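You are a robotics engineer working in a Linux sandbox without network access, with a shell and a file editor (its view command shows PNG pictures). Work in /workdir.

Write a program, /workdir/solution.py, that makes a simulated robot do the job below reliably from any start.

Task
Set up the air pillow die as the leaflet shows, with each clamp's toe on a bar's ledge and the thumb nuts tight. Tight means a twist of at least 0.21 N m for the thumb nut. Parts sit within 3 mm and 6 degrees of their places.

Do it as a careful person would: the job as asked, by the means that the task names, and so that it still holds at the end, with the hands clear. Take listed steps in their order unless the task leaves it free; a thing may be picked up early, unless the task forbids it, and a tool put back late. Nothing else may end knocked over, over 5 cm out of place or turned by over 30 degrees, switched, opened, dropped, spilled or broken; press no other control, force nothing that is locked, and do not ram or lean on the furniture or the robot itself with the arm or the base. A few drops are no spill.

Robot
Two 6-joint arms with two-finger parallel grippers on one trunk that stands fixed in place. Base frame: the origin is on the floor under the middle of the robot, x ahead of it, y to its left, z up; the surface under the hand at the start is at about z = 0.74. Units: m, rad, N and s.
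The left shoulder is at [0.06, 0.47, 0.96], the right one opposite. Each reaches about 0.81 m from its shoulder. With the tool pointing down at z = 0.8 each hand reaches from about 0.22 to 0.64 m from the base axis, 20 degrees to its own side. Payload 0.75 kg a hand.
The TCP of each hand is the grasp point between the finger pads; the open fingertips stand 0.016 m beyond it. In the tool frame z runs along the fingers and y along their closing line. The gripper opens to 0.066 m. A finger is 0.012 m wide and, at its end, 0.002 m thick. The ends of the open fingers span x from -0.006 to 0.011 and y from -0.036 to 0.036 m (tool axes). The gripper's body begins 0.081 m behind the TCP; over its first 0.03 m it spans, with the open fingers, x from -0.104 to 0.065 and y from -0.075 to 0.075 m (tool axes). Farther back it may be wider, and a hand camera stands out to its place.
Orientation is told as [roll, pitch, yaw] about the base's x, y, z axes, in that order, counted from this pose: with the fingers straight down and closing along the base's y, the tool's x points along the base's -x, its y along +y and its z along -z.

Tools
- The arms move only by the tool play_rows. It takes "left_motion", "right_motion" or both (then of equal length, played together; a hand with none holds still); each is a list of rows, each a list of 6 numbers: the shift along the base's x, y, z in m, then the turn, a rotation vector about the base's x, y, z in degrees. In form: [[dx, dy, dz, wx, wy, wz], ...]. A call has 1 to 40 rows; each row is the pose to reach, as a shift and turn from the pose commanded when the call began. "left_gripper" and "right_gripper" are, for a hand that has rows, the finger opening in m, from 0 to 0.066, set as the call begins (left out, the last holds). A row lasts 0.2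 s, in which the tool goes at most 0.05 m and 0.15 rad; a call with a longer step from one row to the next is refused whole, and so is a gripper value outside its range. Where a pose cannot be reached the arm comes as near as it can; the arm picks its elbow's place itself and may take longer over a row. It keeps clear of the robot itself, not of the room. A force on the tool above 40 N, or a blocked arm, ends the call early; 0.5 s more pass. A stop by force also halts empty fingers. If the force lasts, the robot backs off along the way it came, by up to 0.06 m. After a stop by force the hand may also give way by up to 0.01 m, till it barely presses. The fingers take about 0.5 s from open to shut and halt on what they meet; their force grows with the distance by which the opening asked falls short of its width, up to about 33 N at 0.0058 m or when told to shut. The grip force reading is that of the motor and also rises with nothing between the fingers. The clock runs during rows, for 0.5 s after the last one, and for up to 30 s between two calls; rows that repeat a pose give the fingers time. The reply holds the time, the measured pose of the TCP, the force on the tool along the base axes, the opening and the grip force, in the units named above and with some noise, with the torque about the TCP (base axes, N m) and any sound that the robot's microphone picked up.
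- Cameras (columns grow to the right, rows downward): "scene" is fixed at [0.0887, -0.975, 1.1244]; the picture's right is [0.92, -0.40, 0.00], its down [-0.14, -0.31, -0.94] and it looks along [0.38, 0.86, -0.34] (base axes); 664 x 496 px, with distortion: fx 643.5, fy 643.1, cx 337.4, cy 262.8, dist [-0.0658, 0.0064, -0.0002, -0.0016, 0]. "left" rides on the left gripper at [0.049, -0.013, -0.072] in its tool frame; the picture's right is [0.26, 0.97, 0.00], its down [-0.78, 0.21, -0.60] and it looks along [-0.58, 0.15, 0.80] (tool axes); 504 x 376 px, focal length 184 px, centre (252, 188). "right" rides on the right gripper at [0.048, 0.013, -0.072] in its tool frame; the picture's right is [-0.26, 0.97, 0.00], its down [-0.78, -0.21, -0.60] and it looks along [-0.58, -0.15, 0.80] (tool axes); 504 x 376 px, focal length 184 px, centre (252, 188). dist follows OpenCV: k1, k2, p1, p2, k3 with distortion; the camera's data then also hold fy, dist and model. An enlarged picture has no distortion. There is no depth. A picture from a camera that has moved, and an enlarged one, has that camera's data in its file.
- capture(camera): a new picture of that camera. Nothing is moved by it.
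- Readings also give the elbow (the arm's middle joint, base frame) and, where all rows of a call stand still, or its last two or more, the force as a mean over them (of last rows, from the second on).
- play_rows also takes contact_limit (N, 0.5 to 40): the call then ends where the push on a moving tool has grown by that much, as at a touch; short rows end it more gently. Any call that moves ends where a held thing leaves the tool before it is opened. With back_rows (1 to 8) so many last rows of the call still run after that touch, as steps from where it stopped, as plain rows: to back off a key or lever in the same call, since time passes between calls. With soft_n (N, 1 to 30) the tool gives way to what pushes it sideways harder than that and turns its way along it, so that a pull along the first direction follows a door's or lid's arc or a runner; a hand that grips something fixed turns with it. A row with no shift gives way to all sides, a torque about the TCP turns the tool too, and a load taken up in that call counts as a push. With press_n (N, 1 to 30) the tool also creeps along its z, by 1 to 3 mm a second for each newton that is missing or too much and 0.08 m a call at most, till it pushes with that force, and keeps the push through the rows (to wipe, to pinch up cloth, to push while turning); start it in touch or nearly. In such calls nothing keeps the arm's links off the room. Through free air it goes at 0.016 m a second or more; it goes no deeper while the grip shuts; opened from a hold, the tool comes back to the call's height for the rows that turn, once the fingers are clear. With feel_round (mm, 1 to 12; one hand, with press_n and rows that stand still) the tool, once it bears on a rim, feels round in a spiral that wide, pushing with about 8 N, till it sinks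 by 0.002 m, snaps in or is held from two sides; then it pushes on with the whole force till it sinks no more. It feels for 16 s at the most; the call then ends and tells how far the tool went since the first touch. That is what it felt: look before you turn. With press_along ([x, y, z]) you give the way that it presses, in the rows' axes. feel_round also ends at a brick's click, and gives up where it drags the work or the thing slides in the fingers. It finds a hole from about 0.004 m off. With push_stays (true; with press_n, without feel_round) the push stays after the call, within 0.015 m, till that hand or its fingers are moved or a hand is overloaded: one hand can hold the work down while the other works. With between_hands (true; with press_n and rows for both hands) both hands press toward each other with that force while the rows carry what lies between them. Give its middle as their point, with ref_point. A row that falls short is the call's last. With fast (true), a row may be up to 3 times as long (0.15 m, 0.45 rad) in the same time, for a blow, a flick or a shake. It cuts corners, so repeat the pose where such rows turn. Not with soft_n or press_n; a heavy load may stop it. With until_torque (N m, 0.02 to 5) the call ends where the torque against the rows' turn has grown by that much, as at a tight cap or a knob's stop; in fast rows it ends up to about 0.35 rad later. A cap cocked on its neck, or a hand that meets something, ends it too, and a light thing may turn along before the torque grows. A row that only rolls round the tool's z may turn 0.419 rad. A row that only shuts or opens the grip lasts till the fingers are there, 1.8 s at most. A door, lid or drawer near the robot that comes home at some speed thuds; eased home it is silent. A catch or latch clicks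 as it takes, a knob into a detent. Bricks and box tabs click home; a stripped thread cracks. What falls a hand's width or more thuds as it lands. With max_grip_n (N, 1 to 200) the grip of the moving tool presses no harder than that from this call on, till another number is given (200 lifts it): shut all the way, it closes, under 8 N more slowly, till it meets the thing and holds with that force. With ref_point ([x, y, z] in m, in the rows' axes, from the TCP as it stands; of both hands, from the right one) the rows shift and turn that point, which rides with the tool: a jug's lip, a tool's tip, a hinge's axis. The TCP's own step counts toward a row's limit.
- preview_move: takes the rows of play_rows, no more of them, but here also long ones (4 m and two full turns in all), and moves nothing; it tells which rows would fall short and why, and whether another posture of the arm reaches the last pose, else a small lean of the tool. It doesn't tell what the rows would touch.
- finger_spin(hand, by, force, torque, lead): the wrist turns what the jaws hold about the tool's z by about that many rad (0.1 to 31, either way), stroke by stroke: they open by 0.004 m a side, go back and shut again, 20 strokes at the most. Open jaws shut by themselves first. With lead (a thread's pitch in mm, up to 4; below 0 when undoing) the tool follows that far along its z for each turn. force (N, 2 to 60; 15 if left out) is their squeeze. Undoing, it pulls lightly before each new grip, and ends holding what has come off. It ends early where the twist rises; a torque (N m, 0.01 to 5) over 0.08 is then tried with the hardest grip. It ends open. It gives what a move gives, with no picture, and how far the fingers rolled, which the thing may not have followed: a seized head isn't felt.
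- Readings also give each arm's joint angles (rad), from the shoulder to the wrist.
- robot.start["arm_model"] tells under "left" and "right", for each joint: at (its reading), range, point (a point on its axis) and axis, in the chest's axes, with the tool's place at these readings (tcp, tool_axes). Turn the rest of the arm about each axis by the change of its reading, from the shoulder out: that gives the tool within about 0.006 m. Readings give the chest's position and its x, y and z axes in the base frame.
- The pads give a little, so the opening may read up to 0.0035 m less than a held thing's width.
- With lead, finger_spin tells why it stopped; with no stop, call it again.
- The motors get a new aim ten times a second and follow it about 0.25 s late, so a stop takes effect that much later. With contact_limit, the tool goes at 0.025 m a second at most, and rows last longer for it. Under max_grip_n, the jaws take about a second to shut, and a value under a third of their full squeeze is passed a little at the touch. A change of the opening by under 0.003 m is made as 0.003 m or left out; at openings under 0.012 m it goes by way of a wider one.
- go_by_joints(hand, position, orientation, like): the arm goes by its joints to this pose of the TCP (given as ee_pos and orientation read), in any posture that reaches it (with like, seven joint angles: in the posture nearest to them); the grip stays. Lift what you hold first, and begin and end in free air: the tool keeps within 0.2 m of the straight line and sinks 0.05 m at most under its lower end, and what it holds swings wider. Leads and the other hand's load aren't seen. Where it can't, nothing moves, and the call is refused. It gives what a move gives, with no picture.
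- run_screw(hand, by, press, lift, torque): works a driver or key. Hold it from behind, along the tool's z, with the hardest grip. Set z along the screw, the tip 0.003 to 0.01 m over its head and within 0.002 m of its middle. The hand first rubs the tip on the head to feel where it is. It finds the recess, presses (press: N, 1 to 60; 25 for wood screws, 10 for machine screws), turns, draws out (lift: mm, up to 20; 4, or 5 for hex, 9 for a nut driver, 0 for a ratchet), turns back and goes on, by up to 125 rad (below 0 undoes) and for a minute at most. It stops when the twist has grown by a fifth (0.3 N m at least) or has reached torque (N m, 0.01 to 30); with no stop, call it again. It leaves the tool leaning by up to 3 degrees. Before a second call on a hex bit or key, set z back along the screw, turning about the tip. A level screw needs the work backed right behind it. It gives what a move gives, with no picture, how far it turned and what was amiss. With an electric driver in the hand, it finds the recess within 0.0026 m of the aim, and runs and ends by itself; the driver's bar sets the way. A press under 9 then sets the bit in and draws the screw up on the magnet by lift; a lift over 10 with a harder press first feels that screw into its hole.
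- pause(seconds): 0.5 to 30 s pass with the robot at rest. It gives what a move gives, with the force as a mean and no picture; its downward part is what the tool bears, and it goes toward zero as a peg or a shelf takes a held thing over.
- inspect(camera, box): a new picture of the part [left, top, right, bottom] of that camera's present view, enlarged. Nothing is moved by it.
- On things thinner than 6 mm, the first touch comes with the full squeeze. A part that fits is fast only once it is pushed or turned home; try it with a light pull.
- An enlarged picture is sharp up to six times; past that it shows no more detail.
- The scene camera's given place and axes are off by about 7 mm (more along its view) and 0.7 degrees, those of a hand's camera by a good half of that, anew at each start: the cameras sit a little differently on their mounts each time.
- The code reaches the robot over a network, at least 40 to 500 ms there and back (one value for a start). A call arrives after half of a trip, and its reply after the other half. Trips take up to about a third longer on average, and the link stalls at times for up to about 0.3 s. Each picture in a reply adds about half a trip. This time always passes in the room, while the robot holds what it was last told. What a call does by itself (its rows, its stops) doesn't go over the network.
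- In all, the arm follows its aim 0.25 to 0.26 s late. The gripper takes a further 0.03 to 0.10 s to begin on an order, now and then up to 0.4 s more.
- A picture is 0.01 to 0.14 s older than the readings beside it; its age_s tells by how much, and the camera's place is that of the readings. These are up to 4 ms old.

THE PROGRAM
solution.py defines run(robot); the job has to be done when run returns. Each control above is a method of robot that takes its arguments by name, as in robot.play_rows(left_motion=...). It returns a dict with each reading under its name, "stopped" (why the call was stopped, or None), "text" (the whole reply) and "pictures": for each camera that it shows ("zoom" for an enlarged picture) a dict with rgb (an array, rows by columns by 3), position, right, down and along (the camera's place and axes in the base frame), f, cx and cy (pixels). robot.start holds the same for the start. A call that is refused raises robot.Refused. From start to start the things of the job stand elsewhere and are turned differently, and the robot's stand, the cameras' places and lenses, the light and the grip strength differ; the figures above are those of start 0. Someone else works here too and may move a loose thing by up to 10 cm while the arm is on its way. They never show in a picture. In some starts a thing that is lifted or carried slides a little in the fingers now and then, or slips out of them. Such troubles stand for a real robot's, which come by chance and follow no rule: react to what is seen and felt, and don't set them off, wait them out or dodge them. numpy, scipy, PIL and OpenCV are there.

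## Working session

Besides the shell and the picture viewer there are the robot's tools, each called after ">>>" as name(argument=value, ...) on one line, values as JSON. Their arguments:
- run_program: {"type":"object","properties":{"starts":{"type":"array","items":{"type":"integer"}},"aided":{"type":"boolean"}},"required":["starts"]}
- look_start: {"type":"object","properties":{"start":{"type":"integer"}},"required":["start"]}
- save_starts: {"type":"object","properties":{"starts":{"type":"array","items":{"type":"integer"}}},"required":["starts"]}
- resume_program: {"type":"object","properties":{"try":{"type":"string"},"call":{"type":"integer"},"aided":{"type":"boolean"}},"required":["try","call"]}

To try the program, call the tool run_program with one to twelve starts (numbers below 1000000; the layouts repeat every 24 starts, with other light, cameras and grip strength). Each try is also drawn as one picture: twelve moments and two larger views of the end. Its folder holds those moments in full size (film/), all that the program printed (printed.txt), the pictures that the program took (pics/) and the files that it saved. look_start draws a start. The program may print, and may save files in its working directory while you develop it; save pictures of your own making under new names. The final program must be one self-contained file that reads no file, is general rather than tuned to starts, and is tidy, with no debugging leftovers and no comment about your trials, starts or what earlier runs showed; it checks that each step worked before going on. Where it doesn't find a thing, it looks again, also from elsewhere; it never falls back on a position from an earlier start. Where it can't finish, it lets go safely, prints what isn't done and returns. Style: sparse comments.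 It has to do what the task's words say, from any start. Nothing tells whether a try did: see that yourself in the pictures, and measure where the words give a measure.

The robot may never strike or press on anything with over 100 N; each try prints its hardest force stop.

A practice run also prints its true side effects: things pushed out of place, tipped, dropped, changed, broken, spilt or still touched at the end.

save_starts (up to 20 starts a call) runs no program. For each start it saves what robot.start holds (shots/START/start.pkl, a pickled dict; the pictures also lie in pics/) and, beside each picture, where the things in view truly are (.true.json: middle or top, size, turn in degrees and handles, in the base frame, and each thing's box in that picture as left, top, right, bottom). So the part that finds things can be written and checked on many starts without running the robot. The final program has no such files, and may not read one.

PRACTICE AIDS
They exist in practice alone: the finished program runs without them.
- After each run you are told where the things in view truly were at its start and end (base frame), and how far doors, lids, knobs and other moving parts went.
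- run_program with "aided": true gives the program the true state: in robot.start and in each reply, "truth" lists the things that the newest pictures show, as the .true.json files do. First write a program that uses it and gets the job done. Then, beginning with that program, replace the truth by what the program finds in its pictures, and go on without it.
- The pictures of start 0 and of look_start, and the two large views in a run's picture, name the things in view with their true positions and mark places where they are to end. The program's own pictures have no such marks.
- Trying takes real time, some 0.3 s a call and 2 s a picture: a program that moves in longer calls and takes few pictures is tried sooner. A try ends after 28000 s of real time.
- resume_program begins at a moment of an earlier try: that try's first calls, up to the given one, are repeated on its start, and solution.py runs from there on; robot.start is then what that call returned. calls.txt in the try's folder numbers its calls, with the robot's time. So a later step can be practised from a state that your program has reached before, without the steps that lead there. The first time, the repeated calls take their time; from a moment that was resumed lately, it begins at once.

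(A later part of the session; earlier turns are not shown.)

```bash
cd /workdir; ls; wc -l src/*.py | grep -v state; cat src/job.py
```

```text
build.py
old
pics
runs
shots
solution.py
src
start0
tmp
   234 src/arm.py
    62 src/dev.py
    18 src/e0.py
    19 src/e1.py
    34 src/e10.py
    57 src/e11.py
     8 src/e12.py
    13 src/e13.py
    52 src/e2.py
    35 src/e3.py
    13 src/e4.py
     7 src/e5.py
    84 src/e6.py
    85 src/e7.py
    92 src/e8.py
    71 src/e9.py
    42 src/exp_base.py
   494 src/job.py
     1 src/k.py
   136 src/kin.py
    64 src/mesh.py
    78 src/models.py
   197 src/move.py
     0 src/nojob.py
   341 src/plan.py
   292 src/see.py
   206 src/vis.py
   200 src/world.py
  2944 total


LEAD = 0.00125 / (2 * PI)
TIGHT = 0.21
NAMES = {"ring": "valve ring", "spot": "spot electrodes", "corner": "corner electrodes", "long": "long bars",
         "short": "short bars", "clamp": "toe clamps", "nut": "thumb nuts"}
# Where to try a part next when it does not go in.
AROUND = [(0, 0)] * 2 + [(r * math.cos(a), r * math.sin(a)) for r in (0.0013, 0.0024) for a in np.arange(6) * 7 * PI / 6]


def sits(kind, where, seat):
    off = apart(where, seat)
    return (norm(off[:2]) < 0.0025 and abs(off[2]) < 0.002 and norm(off[3:5]) < 0.07
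            and (kind in ROUND or abs(off[5]) < 0.09))


class Job(Workplace):
    """Picking, seating and tightening, with a check after each."""

    def locate(self, arm, part):
        """Measure a loose part from near by; one that is not there is given up as lost."""
        if part in self.bench.parts:
            view = closeup(self.bench, arm, part.mesh, part.pose)
            fit = view.slide(part, view.fit(part, part.pose, freedom(part, 0.4)), freedom(part, 0.4))
            colour = view.coloured(part, fit.t)
            dbg("  seen", fit.score, fit.count, colour, apart(fit.t, part.pose) * 1000)  #DBG
            keep("fit", kind=part.kind, t=inv(view.cam) @ fit.t)  #DBG
            if fit.score > 0.4 and colour > (0.6 if fit.score < 0.65 else 0.3):
                part.pose = fit.t
                return True
            self.bench.lose(part)
        return False

    def pick(self, move):
        arm, part, tool = move.arm, move.part, move.grasp.tool
        planned, twist = part.pose, inv(part.pose) @ move.source
        self.use(arm)
        self.travel(arm, arm.ik(self.hover(arm, move.source @ tool, 0.04), True), opening=0.066)
        self.look(arm)
        if not self.locate(arm, part) or strides(planned, part.pose, 0.004, 0.08) > 1:
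            return
        part.failures += 1
        miss = arm.settle(shift(z=0.008) @ part.pose @ twist @ tool, 0.0015, 0.003, 0.01, 3, opening=move.opening)
        if miss[2] < 0.005 and self.locate(arm, part):
            miss = arm.settle(part.pose @ twist @ tool, 0.001, 0.001, 0.003, 8)
            if miss[2] < 0.003:
                arm.jaws(0)
                dbg("  closed", arm.opening * 1000, move.grasp.width * 1000)  #DBG
                if abs(arm.opening - move.grasp.width + 0.0005) < (0.0045 if move.target is None else 0.002):
                    off = apart(inv(part.pose @ twist) @ arm.pose, tool, PAD[:3, 3])
                    arm.held, arm.grasp = part, nudge(tool, off * [1, 0, 1, 0, 1, 0], PAD[:3, 3])
                    arm.load = MASS[part.kind]
                    part.failures, part.flat = part.failures - 1, move.target is not None
                    self.bench.parts.remove(part)
                else:
                    arm.jaws(min(max(move.opening, arm.opening + 0.008), 0.066))
        self.rise(arm)

    def regard(self, arm):
        """Measure how the part lies in the fingers; tells whether that is clear."""
        part, tool = arm.held, arm.pose
        where, pad = tool @ inv(arm.grasp), (tool @ PAD)[:3, 3]
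        view = closeup(self.bench, arm, part.mesh, where)
        ahead = np.cross(tool[:3, 1], [0, 0, 1])
        axes = np.array([ahead / norm(ahead), tool[:3, 1], np.cross(ahead, tool[:3, 1]) / norm(ahead)]).T
        lever = np.cross(axes.T, apply(where, part.mesh.centre) - pad).T
        jac = np.block([[axes, lever], [np.zeros((3, 3)), axes]])
        firm, loose = (jac @ np.diag(np.square(s)) @ jac.T for s in ([0.002, 0.0006, 0.0004, 0.015, 0.04, 0.04],
                                                                     [0.008, 0.0006, 0.006, 0.02, 0.3, 0.15]))
        best, other = view.fit(part, where, firm, 0.003), view.fit(part, where, loose, 0.006)
        if max(best.score, other.score) < 0.62:
            frame = pose(axes, pad)
            starts = [frame @ shift(x, 0, z) @ ry(a) @ inv(frame) @ where
                      for x in (0, -0.006, 0.006) for z in (0, -0.005) for a in (0, -0.25, 0.25)]
            other = max([other] + [view.fit(part, t, loose) for t in starts], key=lambda f: f.score)
        dbg("  inhand", best.score, other.score, best.count, apart(best.t, where) * 1000, apart(other.t, where) * 1000, arm.opening * 1000)  #DBG
        if other.score > best.score + 0.06:
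            best = other
        best = view.slide(part, best, firm if best.score > 0.55 else loose)
        keep("fit", kind=part.kind, t=inv(view.cam) @ best.t)  #DBG
        if best.score > 0.42:
            arm.grasp = inv(best.t) @ tool
        return best.score > 0.42

    def let_go(self, arm, room):
        part, arm.held, arm.load = arm.held, None, 0.0
        part.pose = arm.pose @ inv(arm.grasp)
        self.bench.parts.append(part)
        arm.jaws(min(arm.opening + room, 0.066))
        self.rise(arm, 0.03)
        return part

    def set_down(self, arm, target):
        part = arm.held
        arm.settle(shift(z=0.006) @ target @ arm.grasp, 0.002, 0.003, tries=2)
        arm.follow(arm.line(shift(z=-0.0015) @ target @ arm.grasp, 0.003), False)
        self.let_go(arm, 0.012).pose = target
        if not part.flat or target[2, 2] < 0.999:
            self.bench.lose(part)

    def deliver(self, arm, seat, may_seat=True):
        """Bring the held part to its seat, or to a place from which it can be taken better."""
        part = arm.held
        self.rise(arm)
        may_seat &= self.regard(arm) and (part.kind not in ROUND or norm((arm.grasp @ PAD)[:2, 3]) < 0.005)
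        grasp, move = arm.grasp, Plan(self.bench, self.arms, part, seat).from_hand(arm, may_seat)
        if move is None:
            move = Move(0, arm, part, part.pose, False)
        dbg(" PUT", move.seated, move.cost, apart(move.target, seat) * 1000 if move.seated else (move.target[:3, 3] * 1000, move.target[2, :3]))  #DBG
        self.travel(arm, arm.ik(self.hover(arm, move.target @ arm.grasp), True))
        self.look(arm)
        self.regard(arm)
        if strides(grasp, arm.grasp, 0.003, 0.08) > 1:
            return
        if not move.seated:
            if clearance(self.bench.boxes()[2:], move.target, part_points(part)) > 0.002 or move.target is part.pose:
                self.set_down(arm, move.target)
        elif self.insert(arm, move.target, seat):
            self.let_go(arm, 0.0085 if part.kind == "nut" else 0.0065)
            part.seat = seat
            self.check(part)
            for corner, _ in self.gap(part.kind, seat):
                corner.doubted = True
        else:
            part.failures += 1
            self.blame(part, seat)
            self.deliver(arm, seat, False)

    def check(self, part):
        """Leave a part counted as seated only if it is seen to sit."""
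        sitting, part.doubted = self.confirm(part, part.seat), False
        if not sitting:
            part.seat, part.flat, part.failures = None, False, part.failures + 1
        if sitting is None:
            self.bench.lose(part)

    def gap(self, kind, seat):
        """The corners at the ends of a bar's seat, and by how much each stands back from the bar's end."""
        out = []
        for corner in (p for p in self.bench.parts if p.kind == "corner" and p.seat is not None and kind in BARS):
            ends = apply(inv(seat) @ corner.pose @ shift(-0.03) @ rz([PI / 4, -PI / 4]), [[0.025, 0, 0], [0.035, 0, 0]])
            out += [(end[0, 1], corner, np.abs(end[:, 1]).min() - MESH[kind].verts[:, 1].max())
                    for end in ends if np.abs(end[:, 0]).max() < 0.012]
        return [item[1:] for item in sorted(out, key=lambda item: item[0])]

    def blame(self, part, seat):
        """After a part has not gone in, look again at its neighbours; give a bar more room if it needs it."""
        gap = self.gap(part.kind, seat)
        self.bench.doubt(seat[:3, 3], 0.065)
        if gap and (sum(room for _, room in gap) < -0.001 or part.failures % 3 == 0):
            min(gap, key=lambda item: item[1])[0].seat = None

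    def dip(self, arm, target, seat):
        """Bring a bar between its corners, one end first; gives the pose to go on to, or None."""
        kind, grasp, half = arm.held.kind, arm.grasp, arm.held.mesh.verts[:, 1].max()
        gate, gap = ENTRY[kind] - target[2, 3] + seat[2, 3], [room for _, room in self.gap(kind, seat)]
        room = dict(zip((-1, 1), gap if len(gap) == 2 else (0.0008, 0.0008)))

        def at(end, height, along, drop=0.005):
            return shift(z=gate + height) @ target @ shift(y=end * along) @ rx(-end * drop / half) @ arm.grasp

        cost = {end: rate(arm, self.bench.boxes(), at(end, 0, 0)[None], arm.opening, arm.load, -0.003)[0] for end in room}
        for end in sorted((e for e in room if cost[e] <= min(cost.values()) + 5), key=lambda e: cost[e] + 1000 * room[e]):
            first, last = room[end] - 0.0031, 0.0018 - room[-end]
            arm.settle(at(end, 0.012, first), 0.0008, 0.003, tries=6)
            if arm.settle(at(end, 0.0005, first), 0.002, 0.0015, 0.003, 3)[2] < 0.003:
                across = at(end, 0.0005, max(first, last))
                for _ in range(2):
                    arm.follow(arm.line(across, 0.002), False)
                dbg("  across", end, np.array(gap) * 1000, cost[1], cost[-1], apart(arm.pose @ inv(arm.grasp), across @ inv(arm.grasp))[:3] * 1000)  #DBG
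                for height, drop in ((-0.0015, 0.0035), (-0.005, 0.002), (-0.01, 0)):
                    arm.follow(arm.line(at(end, height, last - 0.0003, drop), 0.002), False)
                    dbg("   lower", apart(arm.pose @ inv(arm.grasp), at(end, height, last - 0.0003, drop) @ inv(arm.grasp))[:3] * 1000)  #DBG
            self.regard(arm)
            slid = strides(grasp, arm.grasp, 0.004, 0.12) > 1
            ends = apply(inv(target) @ arm.pose @ inv(arm.grasp), [[0, half, 0], [0, -half, 0]])
            dbg("  dip", end, ends.ravel() * 1000, apart(arm.grasp, grasp) * 1000)  #DBG
            if ends[:, 2].max() < gate - 0.0035 and not slid:
                return target @ shift(y=end * (max(room[end], last) - room[-end]) / 2)
            arm.follow(arm.line(shift(z=0.012) @ arm.pose, 0.004))
            if slid:
                break

    def insert(self, arm, target, seat):
        """Lower the held part past each edge that can stop it."""
        kind = arm.held.kind
        gate, offsets, above = ENTRY[kind] - target[2, 3] + seat[2, 3], AROUND, 0.0065
        if kind in BARS:
            target, gate, offsets, above = self.dip(arm, target, seat), ENTRY["corner"], AROUND[:8], 0.005
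        if target is None:
            return False
        if kind == "corner" and any(p.kind in BARS and p.seat is not None for p in self.bench.parts):
            # Held farther out, a corner passes the bars' ends.
            for height in (0.04, 0.022):
                arm.settle(shift(z=height) @ target @ shift(0.003) @ arm.grasp, 0.001, 0.003, tries=3)
        depth, height, grasp = max(gate - 0.011, -0.002), gate, arm.grasp
        for k, offset in enumerate(offsets):
            aim = target @ shift(*offset)
            if k:
                arm.follow(arm.line(shift(z=max(gate - height, 0) + above) @ arm.pose, 0.004))
                if k % 4 == 1 or kind in BARS:
                    self.look(arm)
                    self.regard(arm)
                if strides(grasp, arm.grasp, 0.004, 0.1) > 1 or k > 2 and height > gate + 0.004:
                    return False
            goal = aim @ arm.grasp
            arm.settle(shift(z=max(gate, height) + above) @ goal, 0.0006, 0.0025, tries=8)
            for press in (0, 0.003):
                arm.follow(arm.line(shift(z=depth - press) @ goal, 0.003), False)
                height = arm.miss(goal)[2]
                dbg("  down", k, gate * 1000, arm.miss(goal) * 1000)  #DBG
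                if height < max(min(depth + 0.004, gate - 0.004), 0.001) or height > gate + 0.004:
                    break
            if height < max(gate - 0.0035, 0.002):
                break
        else:
            return False
        if kind in BARS and abs(apart(target, seat)[4]) > 0.07:
            self.tuck(arm, aim, seat)
        elif kind == "nut":
            self.start_thread(arm, seat, aim)
        elif kind in SLIDES:
            for _ in range(5):
                along = apart(arm.pose @ inv(arm.grasp), target)[1]
                dbg("  along", along * 1000)  #DBG
                if abs(along) < (0.0007 if kind in BARS else 0.0004):
                    break
                arm.follow(arm.line(shift(z=0.001) @ target @ arm.grasp, 0.003), False)
        elif depth > 0:
            arm.follow(arm.line(shift(z=-0.001) @ goal, 0.003), False)
        return True

    def tuck(self, arm, target, seat):
        """Draw a leaning bar's foot toward its low side, so that the high side comes off the groove's rim."""
        low = seat[:3, 0] * np.sign(apart(target, seat)[4])
        for pull in (0.002, 0.003, 0.004):
            goal = shift(*low * pull) @ target @ arm.grasp
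            arm.follow(arm.line(shift(z=0.001) @ goal, 0.002) + arm.line(shift(z=-0.002) @ goal, 0.002, goal), False)
            dbg("  tuck", arm.miss(target @ arm.grasp) * 1000)  #DBG
            if arm.miss(goal)[2] < 0.0012:
                break

    def find_near(self, arm, part, seat):
        """The pose of a part that was let go at its seat, or None."""
        kind, yaw = part.kind, 0.001 if part.kind in ROUND else 0.06
        arm.jaws(0.066)
        self.look(arm)
        view = closeup(self.bench, arm, part.mesh, seat)
        home = seat @ shift(z=ENTRY[kind] * (kind == "nut"))
        best = view.fit(part, home, [0.0015, 0.0015, 0.002 if kind == "nut" else 0.0005, 0.015, 0.015, yaw], 0.003)
        starts = [home, part.pose, home @ shift(z=0.005)]
        if kind == "clamp":
            starts += [seat @ rz(a) for a in (-0.1, 0.1)]
            starts += [seat @ shift(z=0.003) @ rz(a) @ ry(-0.08) for a in np.radians([-30, -20, -10, 10, 20, 30])]
        if best.score < 0.42:
            beside = slide_search(view.pic, part.mesh, inv(view.cam) @ home, view.pic.f / 10, view.others(part))
            starts += [view.cam @ t for _, t in beside]
        other = max((view.fit(part, t, [0.002, 0.002, 0.003, 0.1, 0.1, 2 * yaw], 0.003) for t in starts), key=lambda f: f.score)
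        dbg("  placed", best.score, other.score, best.count, apart(best.t, seat) * 1000, apart(other.t, seat) * 1000, view.coloured(part, best.t))  #DBG
        if other.score > best.score + (0.13 if kind in BRASS else 0.05):
            best = other
        if kind == "corner":
            best = view.slide(part, best, [0.0015, 0.0015, 0.001, 0.02, 0.02, yaw])
        keep("fit", kind=part.kind, t=inv(view.cam) @ best.t)  #DBG
        if best.score > 0.42:
            return best.t

    def confirm(self, part, seat):
        """Look whether a part sits, and push a clamp straight; tells None if the part is not there."""
        sides = []
        for attempt in range(12):
            where = self.find_near(self.active, part, seat)
            if where is None and self.inspect(seat[:3, 3], 0.16, attempt):
                where = self.find_near(self.active, part, seat)
            if where is None:
                return None
            part.pose, off = where, apart(where, seat)
            if part.kind == "nut":
                return norm(off[:2]) < 0.002 and norm(off[3:5]) < 0.07
            if part.kind == "corner" and abs(off[1]) > 0.001 * (1 + part.doubted) + 0.0004 * part.failures:
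                return False
            if part.kind != "clamp" or norm(off[:2]) > 0.003 or attempt == 11:
                return sits(part.kind, where, seat)
            if sits("clamp", where, seat) and abs(off[5]) < 0.05 + 0.005 * attempt:
                return True
            side = np.sign(off[3] if abs(off[3]) > 0.07 else off[5])
            if not self.straighten(part, seat, side, 0.001 * min(sides.count(side), 5)):
                return sits("clamp", where, seat)
            sides.append(side)

    def straighten(self, clamp, seat, side, extra):
        """Push a clamp whose heel stands out to one side, by the heel if that is in reach, else by the toe."""
        boxes, lift = self.bench.boxes(clamp), np.clip(2 * apart(clamp.pose, seat)[2], 0, 0.004)
        for side, *where in ((side, (0.008, 0.011), (0.0055, 0.004 + lift), 0.0095 + lift),
                             (-side, (-0.02, -0.015, -0.011), (0.003, 0.005), 0.0085)):
            (poses, own), out = pushes(seat, side, *where), seat[:3, 1] * side
            stand = 0.005 + max((apply(clamp.pose, [[x, 0, 0] for x in where[0]]) - seat[:3, 3]) @ out)
            back = shift(*out * stand)
            cost = own + [np.maximum(*(rate(arm, boxes, t, 0, least=-0.001) for t in (poses, back @ poses))) for arm in self.arms]
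            if np.isfinite(cost.min()):
                arm, goal = self.arms[cost.min(1).argmin()], poses[cost.min(0).argmin()]
                dbg("  straighten", arm.hand, where[0][0] > 0, side, extra * 1000, cost.min(), apart(goal, seat @ DOWN) * 1000)  #DBG
                self.use(arm)
                self.travel(arm, arm.ik(self.hover(arm, back @ goal), True), opening=0.0)
                arm.settle(back @ goal, 0.001, 0.001)
                f0 = np.array(arm.reply[arm.hand + "_force"])  #DBG
                for way in [*np.arange(stand - 0.003, -extra, -0.003), -0.002 - extra, -0.002 - extra]:
                    arm.follow(arm.line(shift(*out * way) @ goal, 0.0015), False)
                    dbg("  pushed", arm.miss(goal)[:3] * 1000, f0, arm.reply[arm.hand + "_force"])  #DBG
                arm.follow(arm.line(shift(z=0.002) @ back @ goal, 0.005))
                self.rise(arm, 0.03)
                return True
        return False

    def orbit(self, arm, seat, tool, height, begin, end, lead=LEAD):
        """Lead the hand round a stud, rising or sinking with the thread."""
        angles = np.linspace(begin, end, int(abs(end - begin) / 0.13) + 2)[1:]
        heights = np.maximum(height + lead * (angles - begin), 0)
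        arm.follow(list(arm.ik(seat @ shift(z=heights) @ rz(angles) @ tool)), lead == 0)
        return heights[-1]

    def start_thread(self, arm, seat, target):
        height, begin = ENTRY["nut"] - 0.0015, heading(inv(seat) @ target)
        poses = seat @ shift(z=ENTRY["nut"] - 0.0005) @ rz(begin - CIRCLE) @ arm.grasp
        free = np.isfinite(rate(arm, self.bench.boxes(), poses, WIDTH["nut"] + 0.008, least=-0.001))
        free[1:] &= np.abs(np.diff(arm.ik(poses)[:, 5])) < 1
        self.orbit(arm, seat, arm.grasp, height, begin, begin - CIRCLE[max(np.append(free, False).argmin() - 3, 0)])

    def nut_height(self, arm, nut, guess):
        view = closeup(self.bench, arm, nut.mesh, nut.seat @ shift(z=guess))
        fit = max((view.fit(nut, nut.seat @ shift(z=z), [0.0004, 0.0004, 0.002, 0.01, 0.01, 0.001], 0.002)
                   for z in (guess, 0, 0.003, 0.006)), key=lambda f: f.score)
        keep("fit", kind="nut", t=inv(view.cam) @ fit.t)  #DBG
        dbg("  height", fit.score, fit.count, guess * 1000, apart(fit.t, nut.seat) * 1000)  #DBG
        height = max(apart(fit.t, nut.seat)[2], 0) if fit.score > 0.4 else guess
        nut.pose = nut.seat @ shift(z=height)
        return height

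    def tighten(self, nut):
        """Run a nut down, see that its clamp is still straight, and turn on till the twist is felt."""
        seat, boxes = nut.seat, self.bench.boxes(nut)
        _, arm, tool, begin, span = min(
            ((cost + g.cost * (1 + nut.low), arm, g.tool, begin, span) for arm in self.arms
             for g, cost, begin, span in zip(TURNING, *sweeps(arm, boxes, seat, tools_of(TURNING), -0.001))), key=lambda way: way[0])
        dbg(" TURN", arm.hand, _, math.degrees(math.acos(-tool[2, 2])), tool[2, 3] * 1000, math.degrees(begin), math.degrees(span), arm.ik(seat @ rz(begin) @ tool)[2], arm.reply["time_s"])  #DBG
        if span == 0:
            return
        height, wide, end = apart(nut.pose, seat)[2], WIDTH["nut"] + 0.008, begin - span
        enough, floor = 0.25 / tool[2, 2] ** 2, -1 if nut.low else 0.0012
        self.use(arm)
        self.travel(arm, arm.ik(self.hover(arm, seat @ shift(z=height) @ rz(begin) @ tool), True), opening=0.066)
        self.look(arm)
        first = height = self.nut_height(arm, nut, height)
        turned = seen = 0.0
        while turned < 30 and nut.felt < enough and height > floor:
            if turned:
                self.orbit(arm, seat, tool, height + 0.003, end, begin, 0)
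            arm.settle(seat @ shift(z=height + 0.0003) @ rz(begin) @ tool, 0.001, 0.0012, opening=wide)
            if turned > seen + (2.5 if height > 0.001 else 1):
                seen, height = turned, self.nut_height(arm, nut, height)
            arm.jaws(0)
            dbg("  grip", arm.opening * 1000, arm.twist(), turned, arm.miss(seat @ shift(z=height) @ rz(begin) @ tool) * 1000)  #DBG
            if abs(arm.opening - WIDTH["nut"]) > 0.003:
                nut.doubted = True
                break
            angle = begin
            while angle > end + 0.01 and nut.felt < enough and height > floor:
                step = min(max((height - (0.0005 if nut.low else 0.0009)) / LEAD, 0.1), angle - end)
                try:
                    height, angle, turned = self.orbit(arm, seat, tool, height, angle, angle - step), angle - step, turned + step
                except Upset:
                    # Fingers slide off a nut that will turn no further.
                    nut.felt += 0.15 * (height < 0.0005 and arm.opening < 0.007)
                    raise
                nut.felt += max(arm.twist() - TIGHT, 0) * (height < 0.0007)
                dbg("   step", step, height * 1000, arm.twist(), arm.opening * 1000, arm.miss(seat @ shift(z=height) @ rz(angle) @ tool) * 1000)  #DBG
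                if abs(arm.opening - WIDTH["nut"]) > 0.0015:
                    break
            arm.jaws(wide)
        arm.jaws(wide)
        self.rise(arm, 0.03)
        height = self.nut_height(arm, nut, height)
        nut.tight, nut.felt = nut.felt >= enough and height < 0.0008, 0.0
        if turned >= 30 and height > max(first - 0.0015, 0.002):
            # The thread has not taken: the nut may be upside down.
            nut.seat, nut.rivals = None, [(nut.pose, False), (nut.pose @ shift(z=0.017) @ rx(PI), False)]
        elif not nut.low and height < 0.002:
            clamp = min((p for p in self.bench.parts if p.kind == "clamp"), key=lambda p: norm(p.centre - nut.centre))
            self.confirm(clamp, clamp.seat)
            nut.low = True

    def recover(self):
        arm = self.active
        if arm.dropped():
            arm.held.pose = shift(*arm.pose[:2, 3])
            self.bench.lose(arm.held)
            self.bench.doubt(arm.pose[:3, 3], 0.06)
            arm.held, arm.load = None, 0.0
        if not arm.held:
            arm.jaws(min(arm.opening + 0.012, 0.066))
        self.rise(arm, 0.01)

    def find(self, kind):
        """Search from ever nearer till what was mislaid, or is missing of this kind, is found."""
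        bench = self.bench
        bench.mislaid |= {kind} & set(bench.missing())
        place = np.zeros(3) if bench.last_seen is None else bench.last_seen
        for variant in range(3):
            for part in bench.loose() if bench.mislaid and variant == 2 else []:
                if norm(part.centre - place) < 0.12:
                    bench.lose(part)
            self.search(place, variant)
        bench.last_seen = None

    def next_move(self, kind, seat):
        """What has fallen or lies on the plate is taken first."""
        bench = self.bench
        loose = [p for p in bench.loose() if p.kind == kind]
        astray = [p for p in loose if p.fallen or not p.flat or bench.level(p.centre) > TABLE]
        blockers = bench.blockers(kind, seat)
        for part in sorted(blockers or astray, key=lambda p: (p.failures // 4, norm(p.pose[:3, 3] - seat[:3, 3]))):
            move = (not part.fallen and choose(bench, self.arms, [part], seat)) or rescue(bench, self.arms, part)
            if move:
                return move
        return choose(bench, self.arms, [p for p in loose if p not in astray and not blockers], seat)

    def advance(self, kind, seat):
        """Do the next thing that an open seat needs; tells whether there is one."""
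        bench, holder = self.bench, next((a for a in self.arms if a.held), None)
        doubted = [p for p in bench.parts if p.doubted and p.seat is not None]
        unsure = [p for p in bench.parts if p.rivals]
        if holder:
            self.deliver(holder, seat, holder.held.kind == kind)
        elif bench.mislaid and bench.last_seen is not None:
            self.find(kind)
        elif unsure:
            self.size_up(unsure[0])
        elif doubted:
            self.inspect(doubted[0].centre, 0.18)
            self.check(doubted[0])
        elif bench.seated(seat):
            self.tighten(bench.seated(seat))
        else:
            move = self.next_move(kind, seat)
            dbg("MOVE", kind, move and (move.arm.hand, move.seated, round(move.cost, 1), round(math.degrees(math.acos(-(move.source @ move.grasp.tool)[2, 2]))), move.grasp.width, round(math.degrees(wrap(heading(move.source) - heading(move.part.pose))))), move and move.part.centre * 1000, seat[:3, 3] * 1000, self.active.reply["time_s"])  #DBG
            if move:
                self.pick(move)
            elif bench.blockers(kind, seat):
                part = bench.blockers(kind, seat)[0]
                part.seat, part.doubted = seat, True
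            else:
                self.find(kind)
                return any(p.rivals for p in bench.parts) or self.next_move(kind, seat) is not None
        return True

    def open_seats(self):
        return [(kind, seat) for kind in COUNT for seat in SEATS[kind]
                if not self.bench.seated(seat) or kind == "nut" and not self.bench.seated(seat).tight]

    def attempt(self, step, *args):
        """Tells whether a step came off, or None if it was upset."""
        try:
            if self.upset:
                self.recover()
            self.upset = False
            return step(*args)
        except (Upset, ValueError, IndexError, cv2.error):
            dbg("UPSET", _tb.format_exc()[-700:] if not isinstance(__import__("sys").exc_info()[1], Upset) else __import__("sys").exc_info()[1])  #DBG
            self.upset = True

    def work(self):
        tries = collections.Counter()
        while self.open_seats():
            kind, seat = self.open_seats()[0]
            tries[id(seat)] += 1
            if tries[id(seat)] > 50 or self.attempt(self.advance, kind, seat) is False:
                break

    def finish(self):
        if self.active and self.active.held:
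            self.deliver(self.active, SEATS[self.active.held.kind][0], False)
        if not any(arm.held for arm in self.arms):
            self.use(None)
        return self.active is None


def run(robot):
    job = Job(robot)
    if any(job.attempt(job.begin) for _ in range(3)):
        job.work()
    clear = any(job.attempt(job.finish) for _ in range(10))
    undone = [*dict.fromkeys(NAMES[kind] for kind, _ in job.open_seats())] + ["clearing the hands"] * (not clear)
    print("Not done: " + ", ".join(undone) + "." if undone else "The die is set up and its nuts are tight.")
    dbg("END", job.arms[0].reply["time_s"], job.arms[1].reply["time_s"])  #DBG
```

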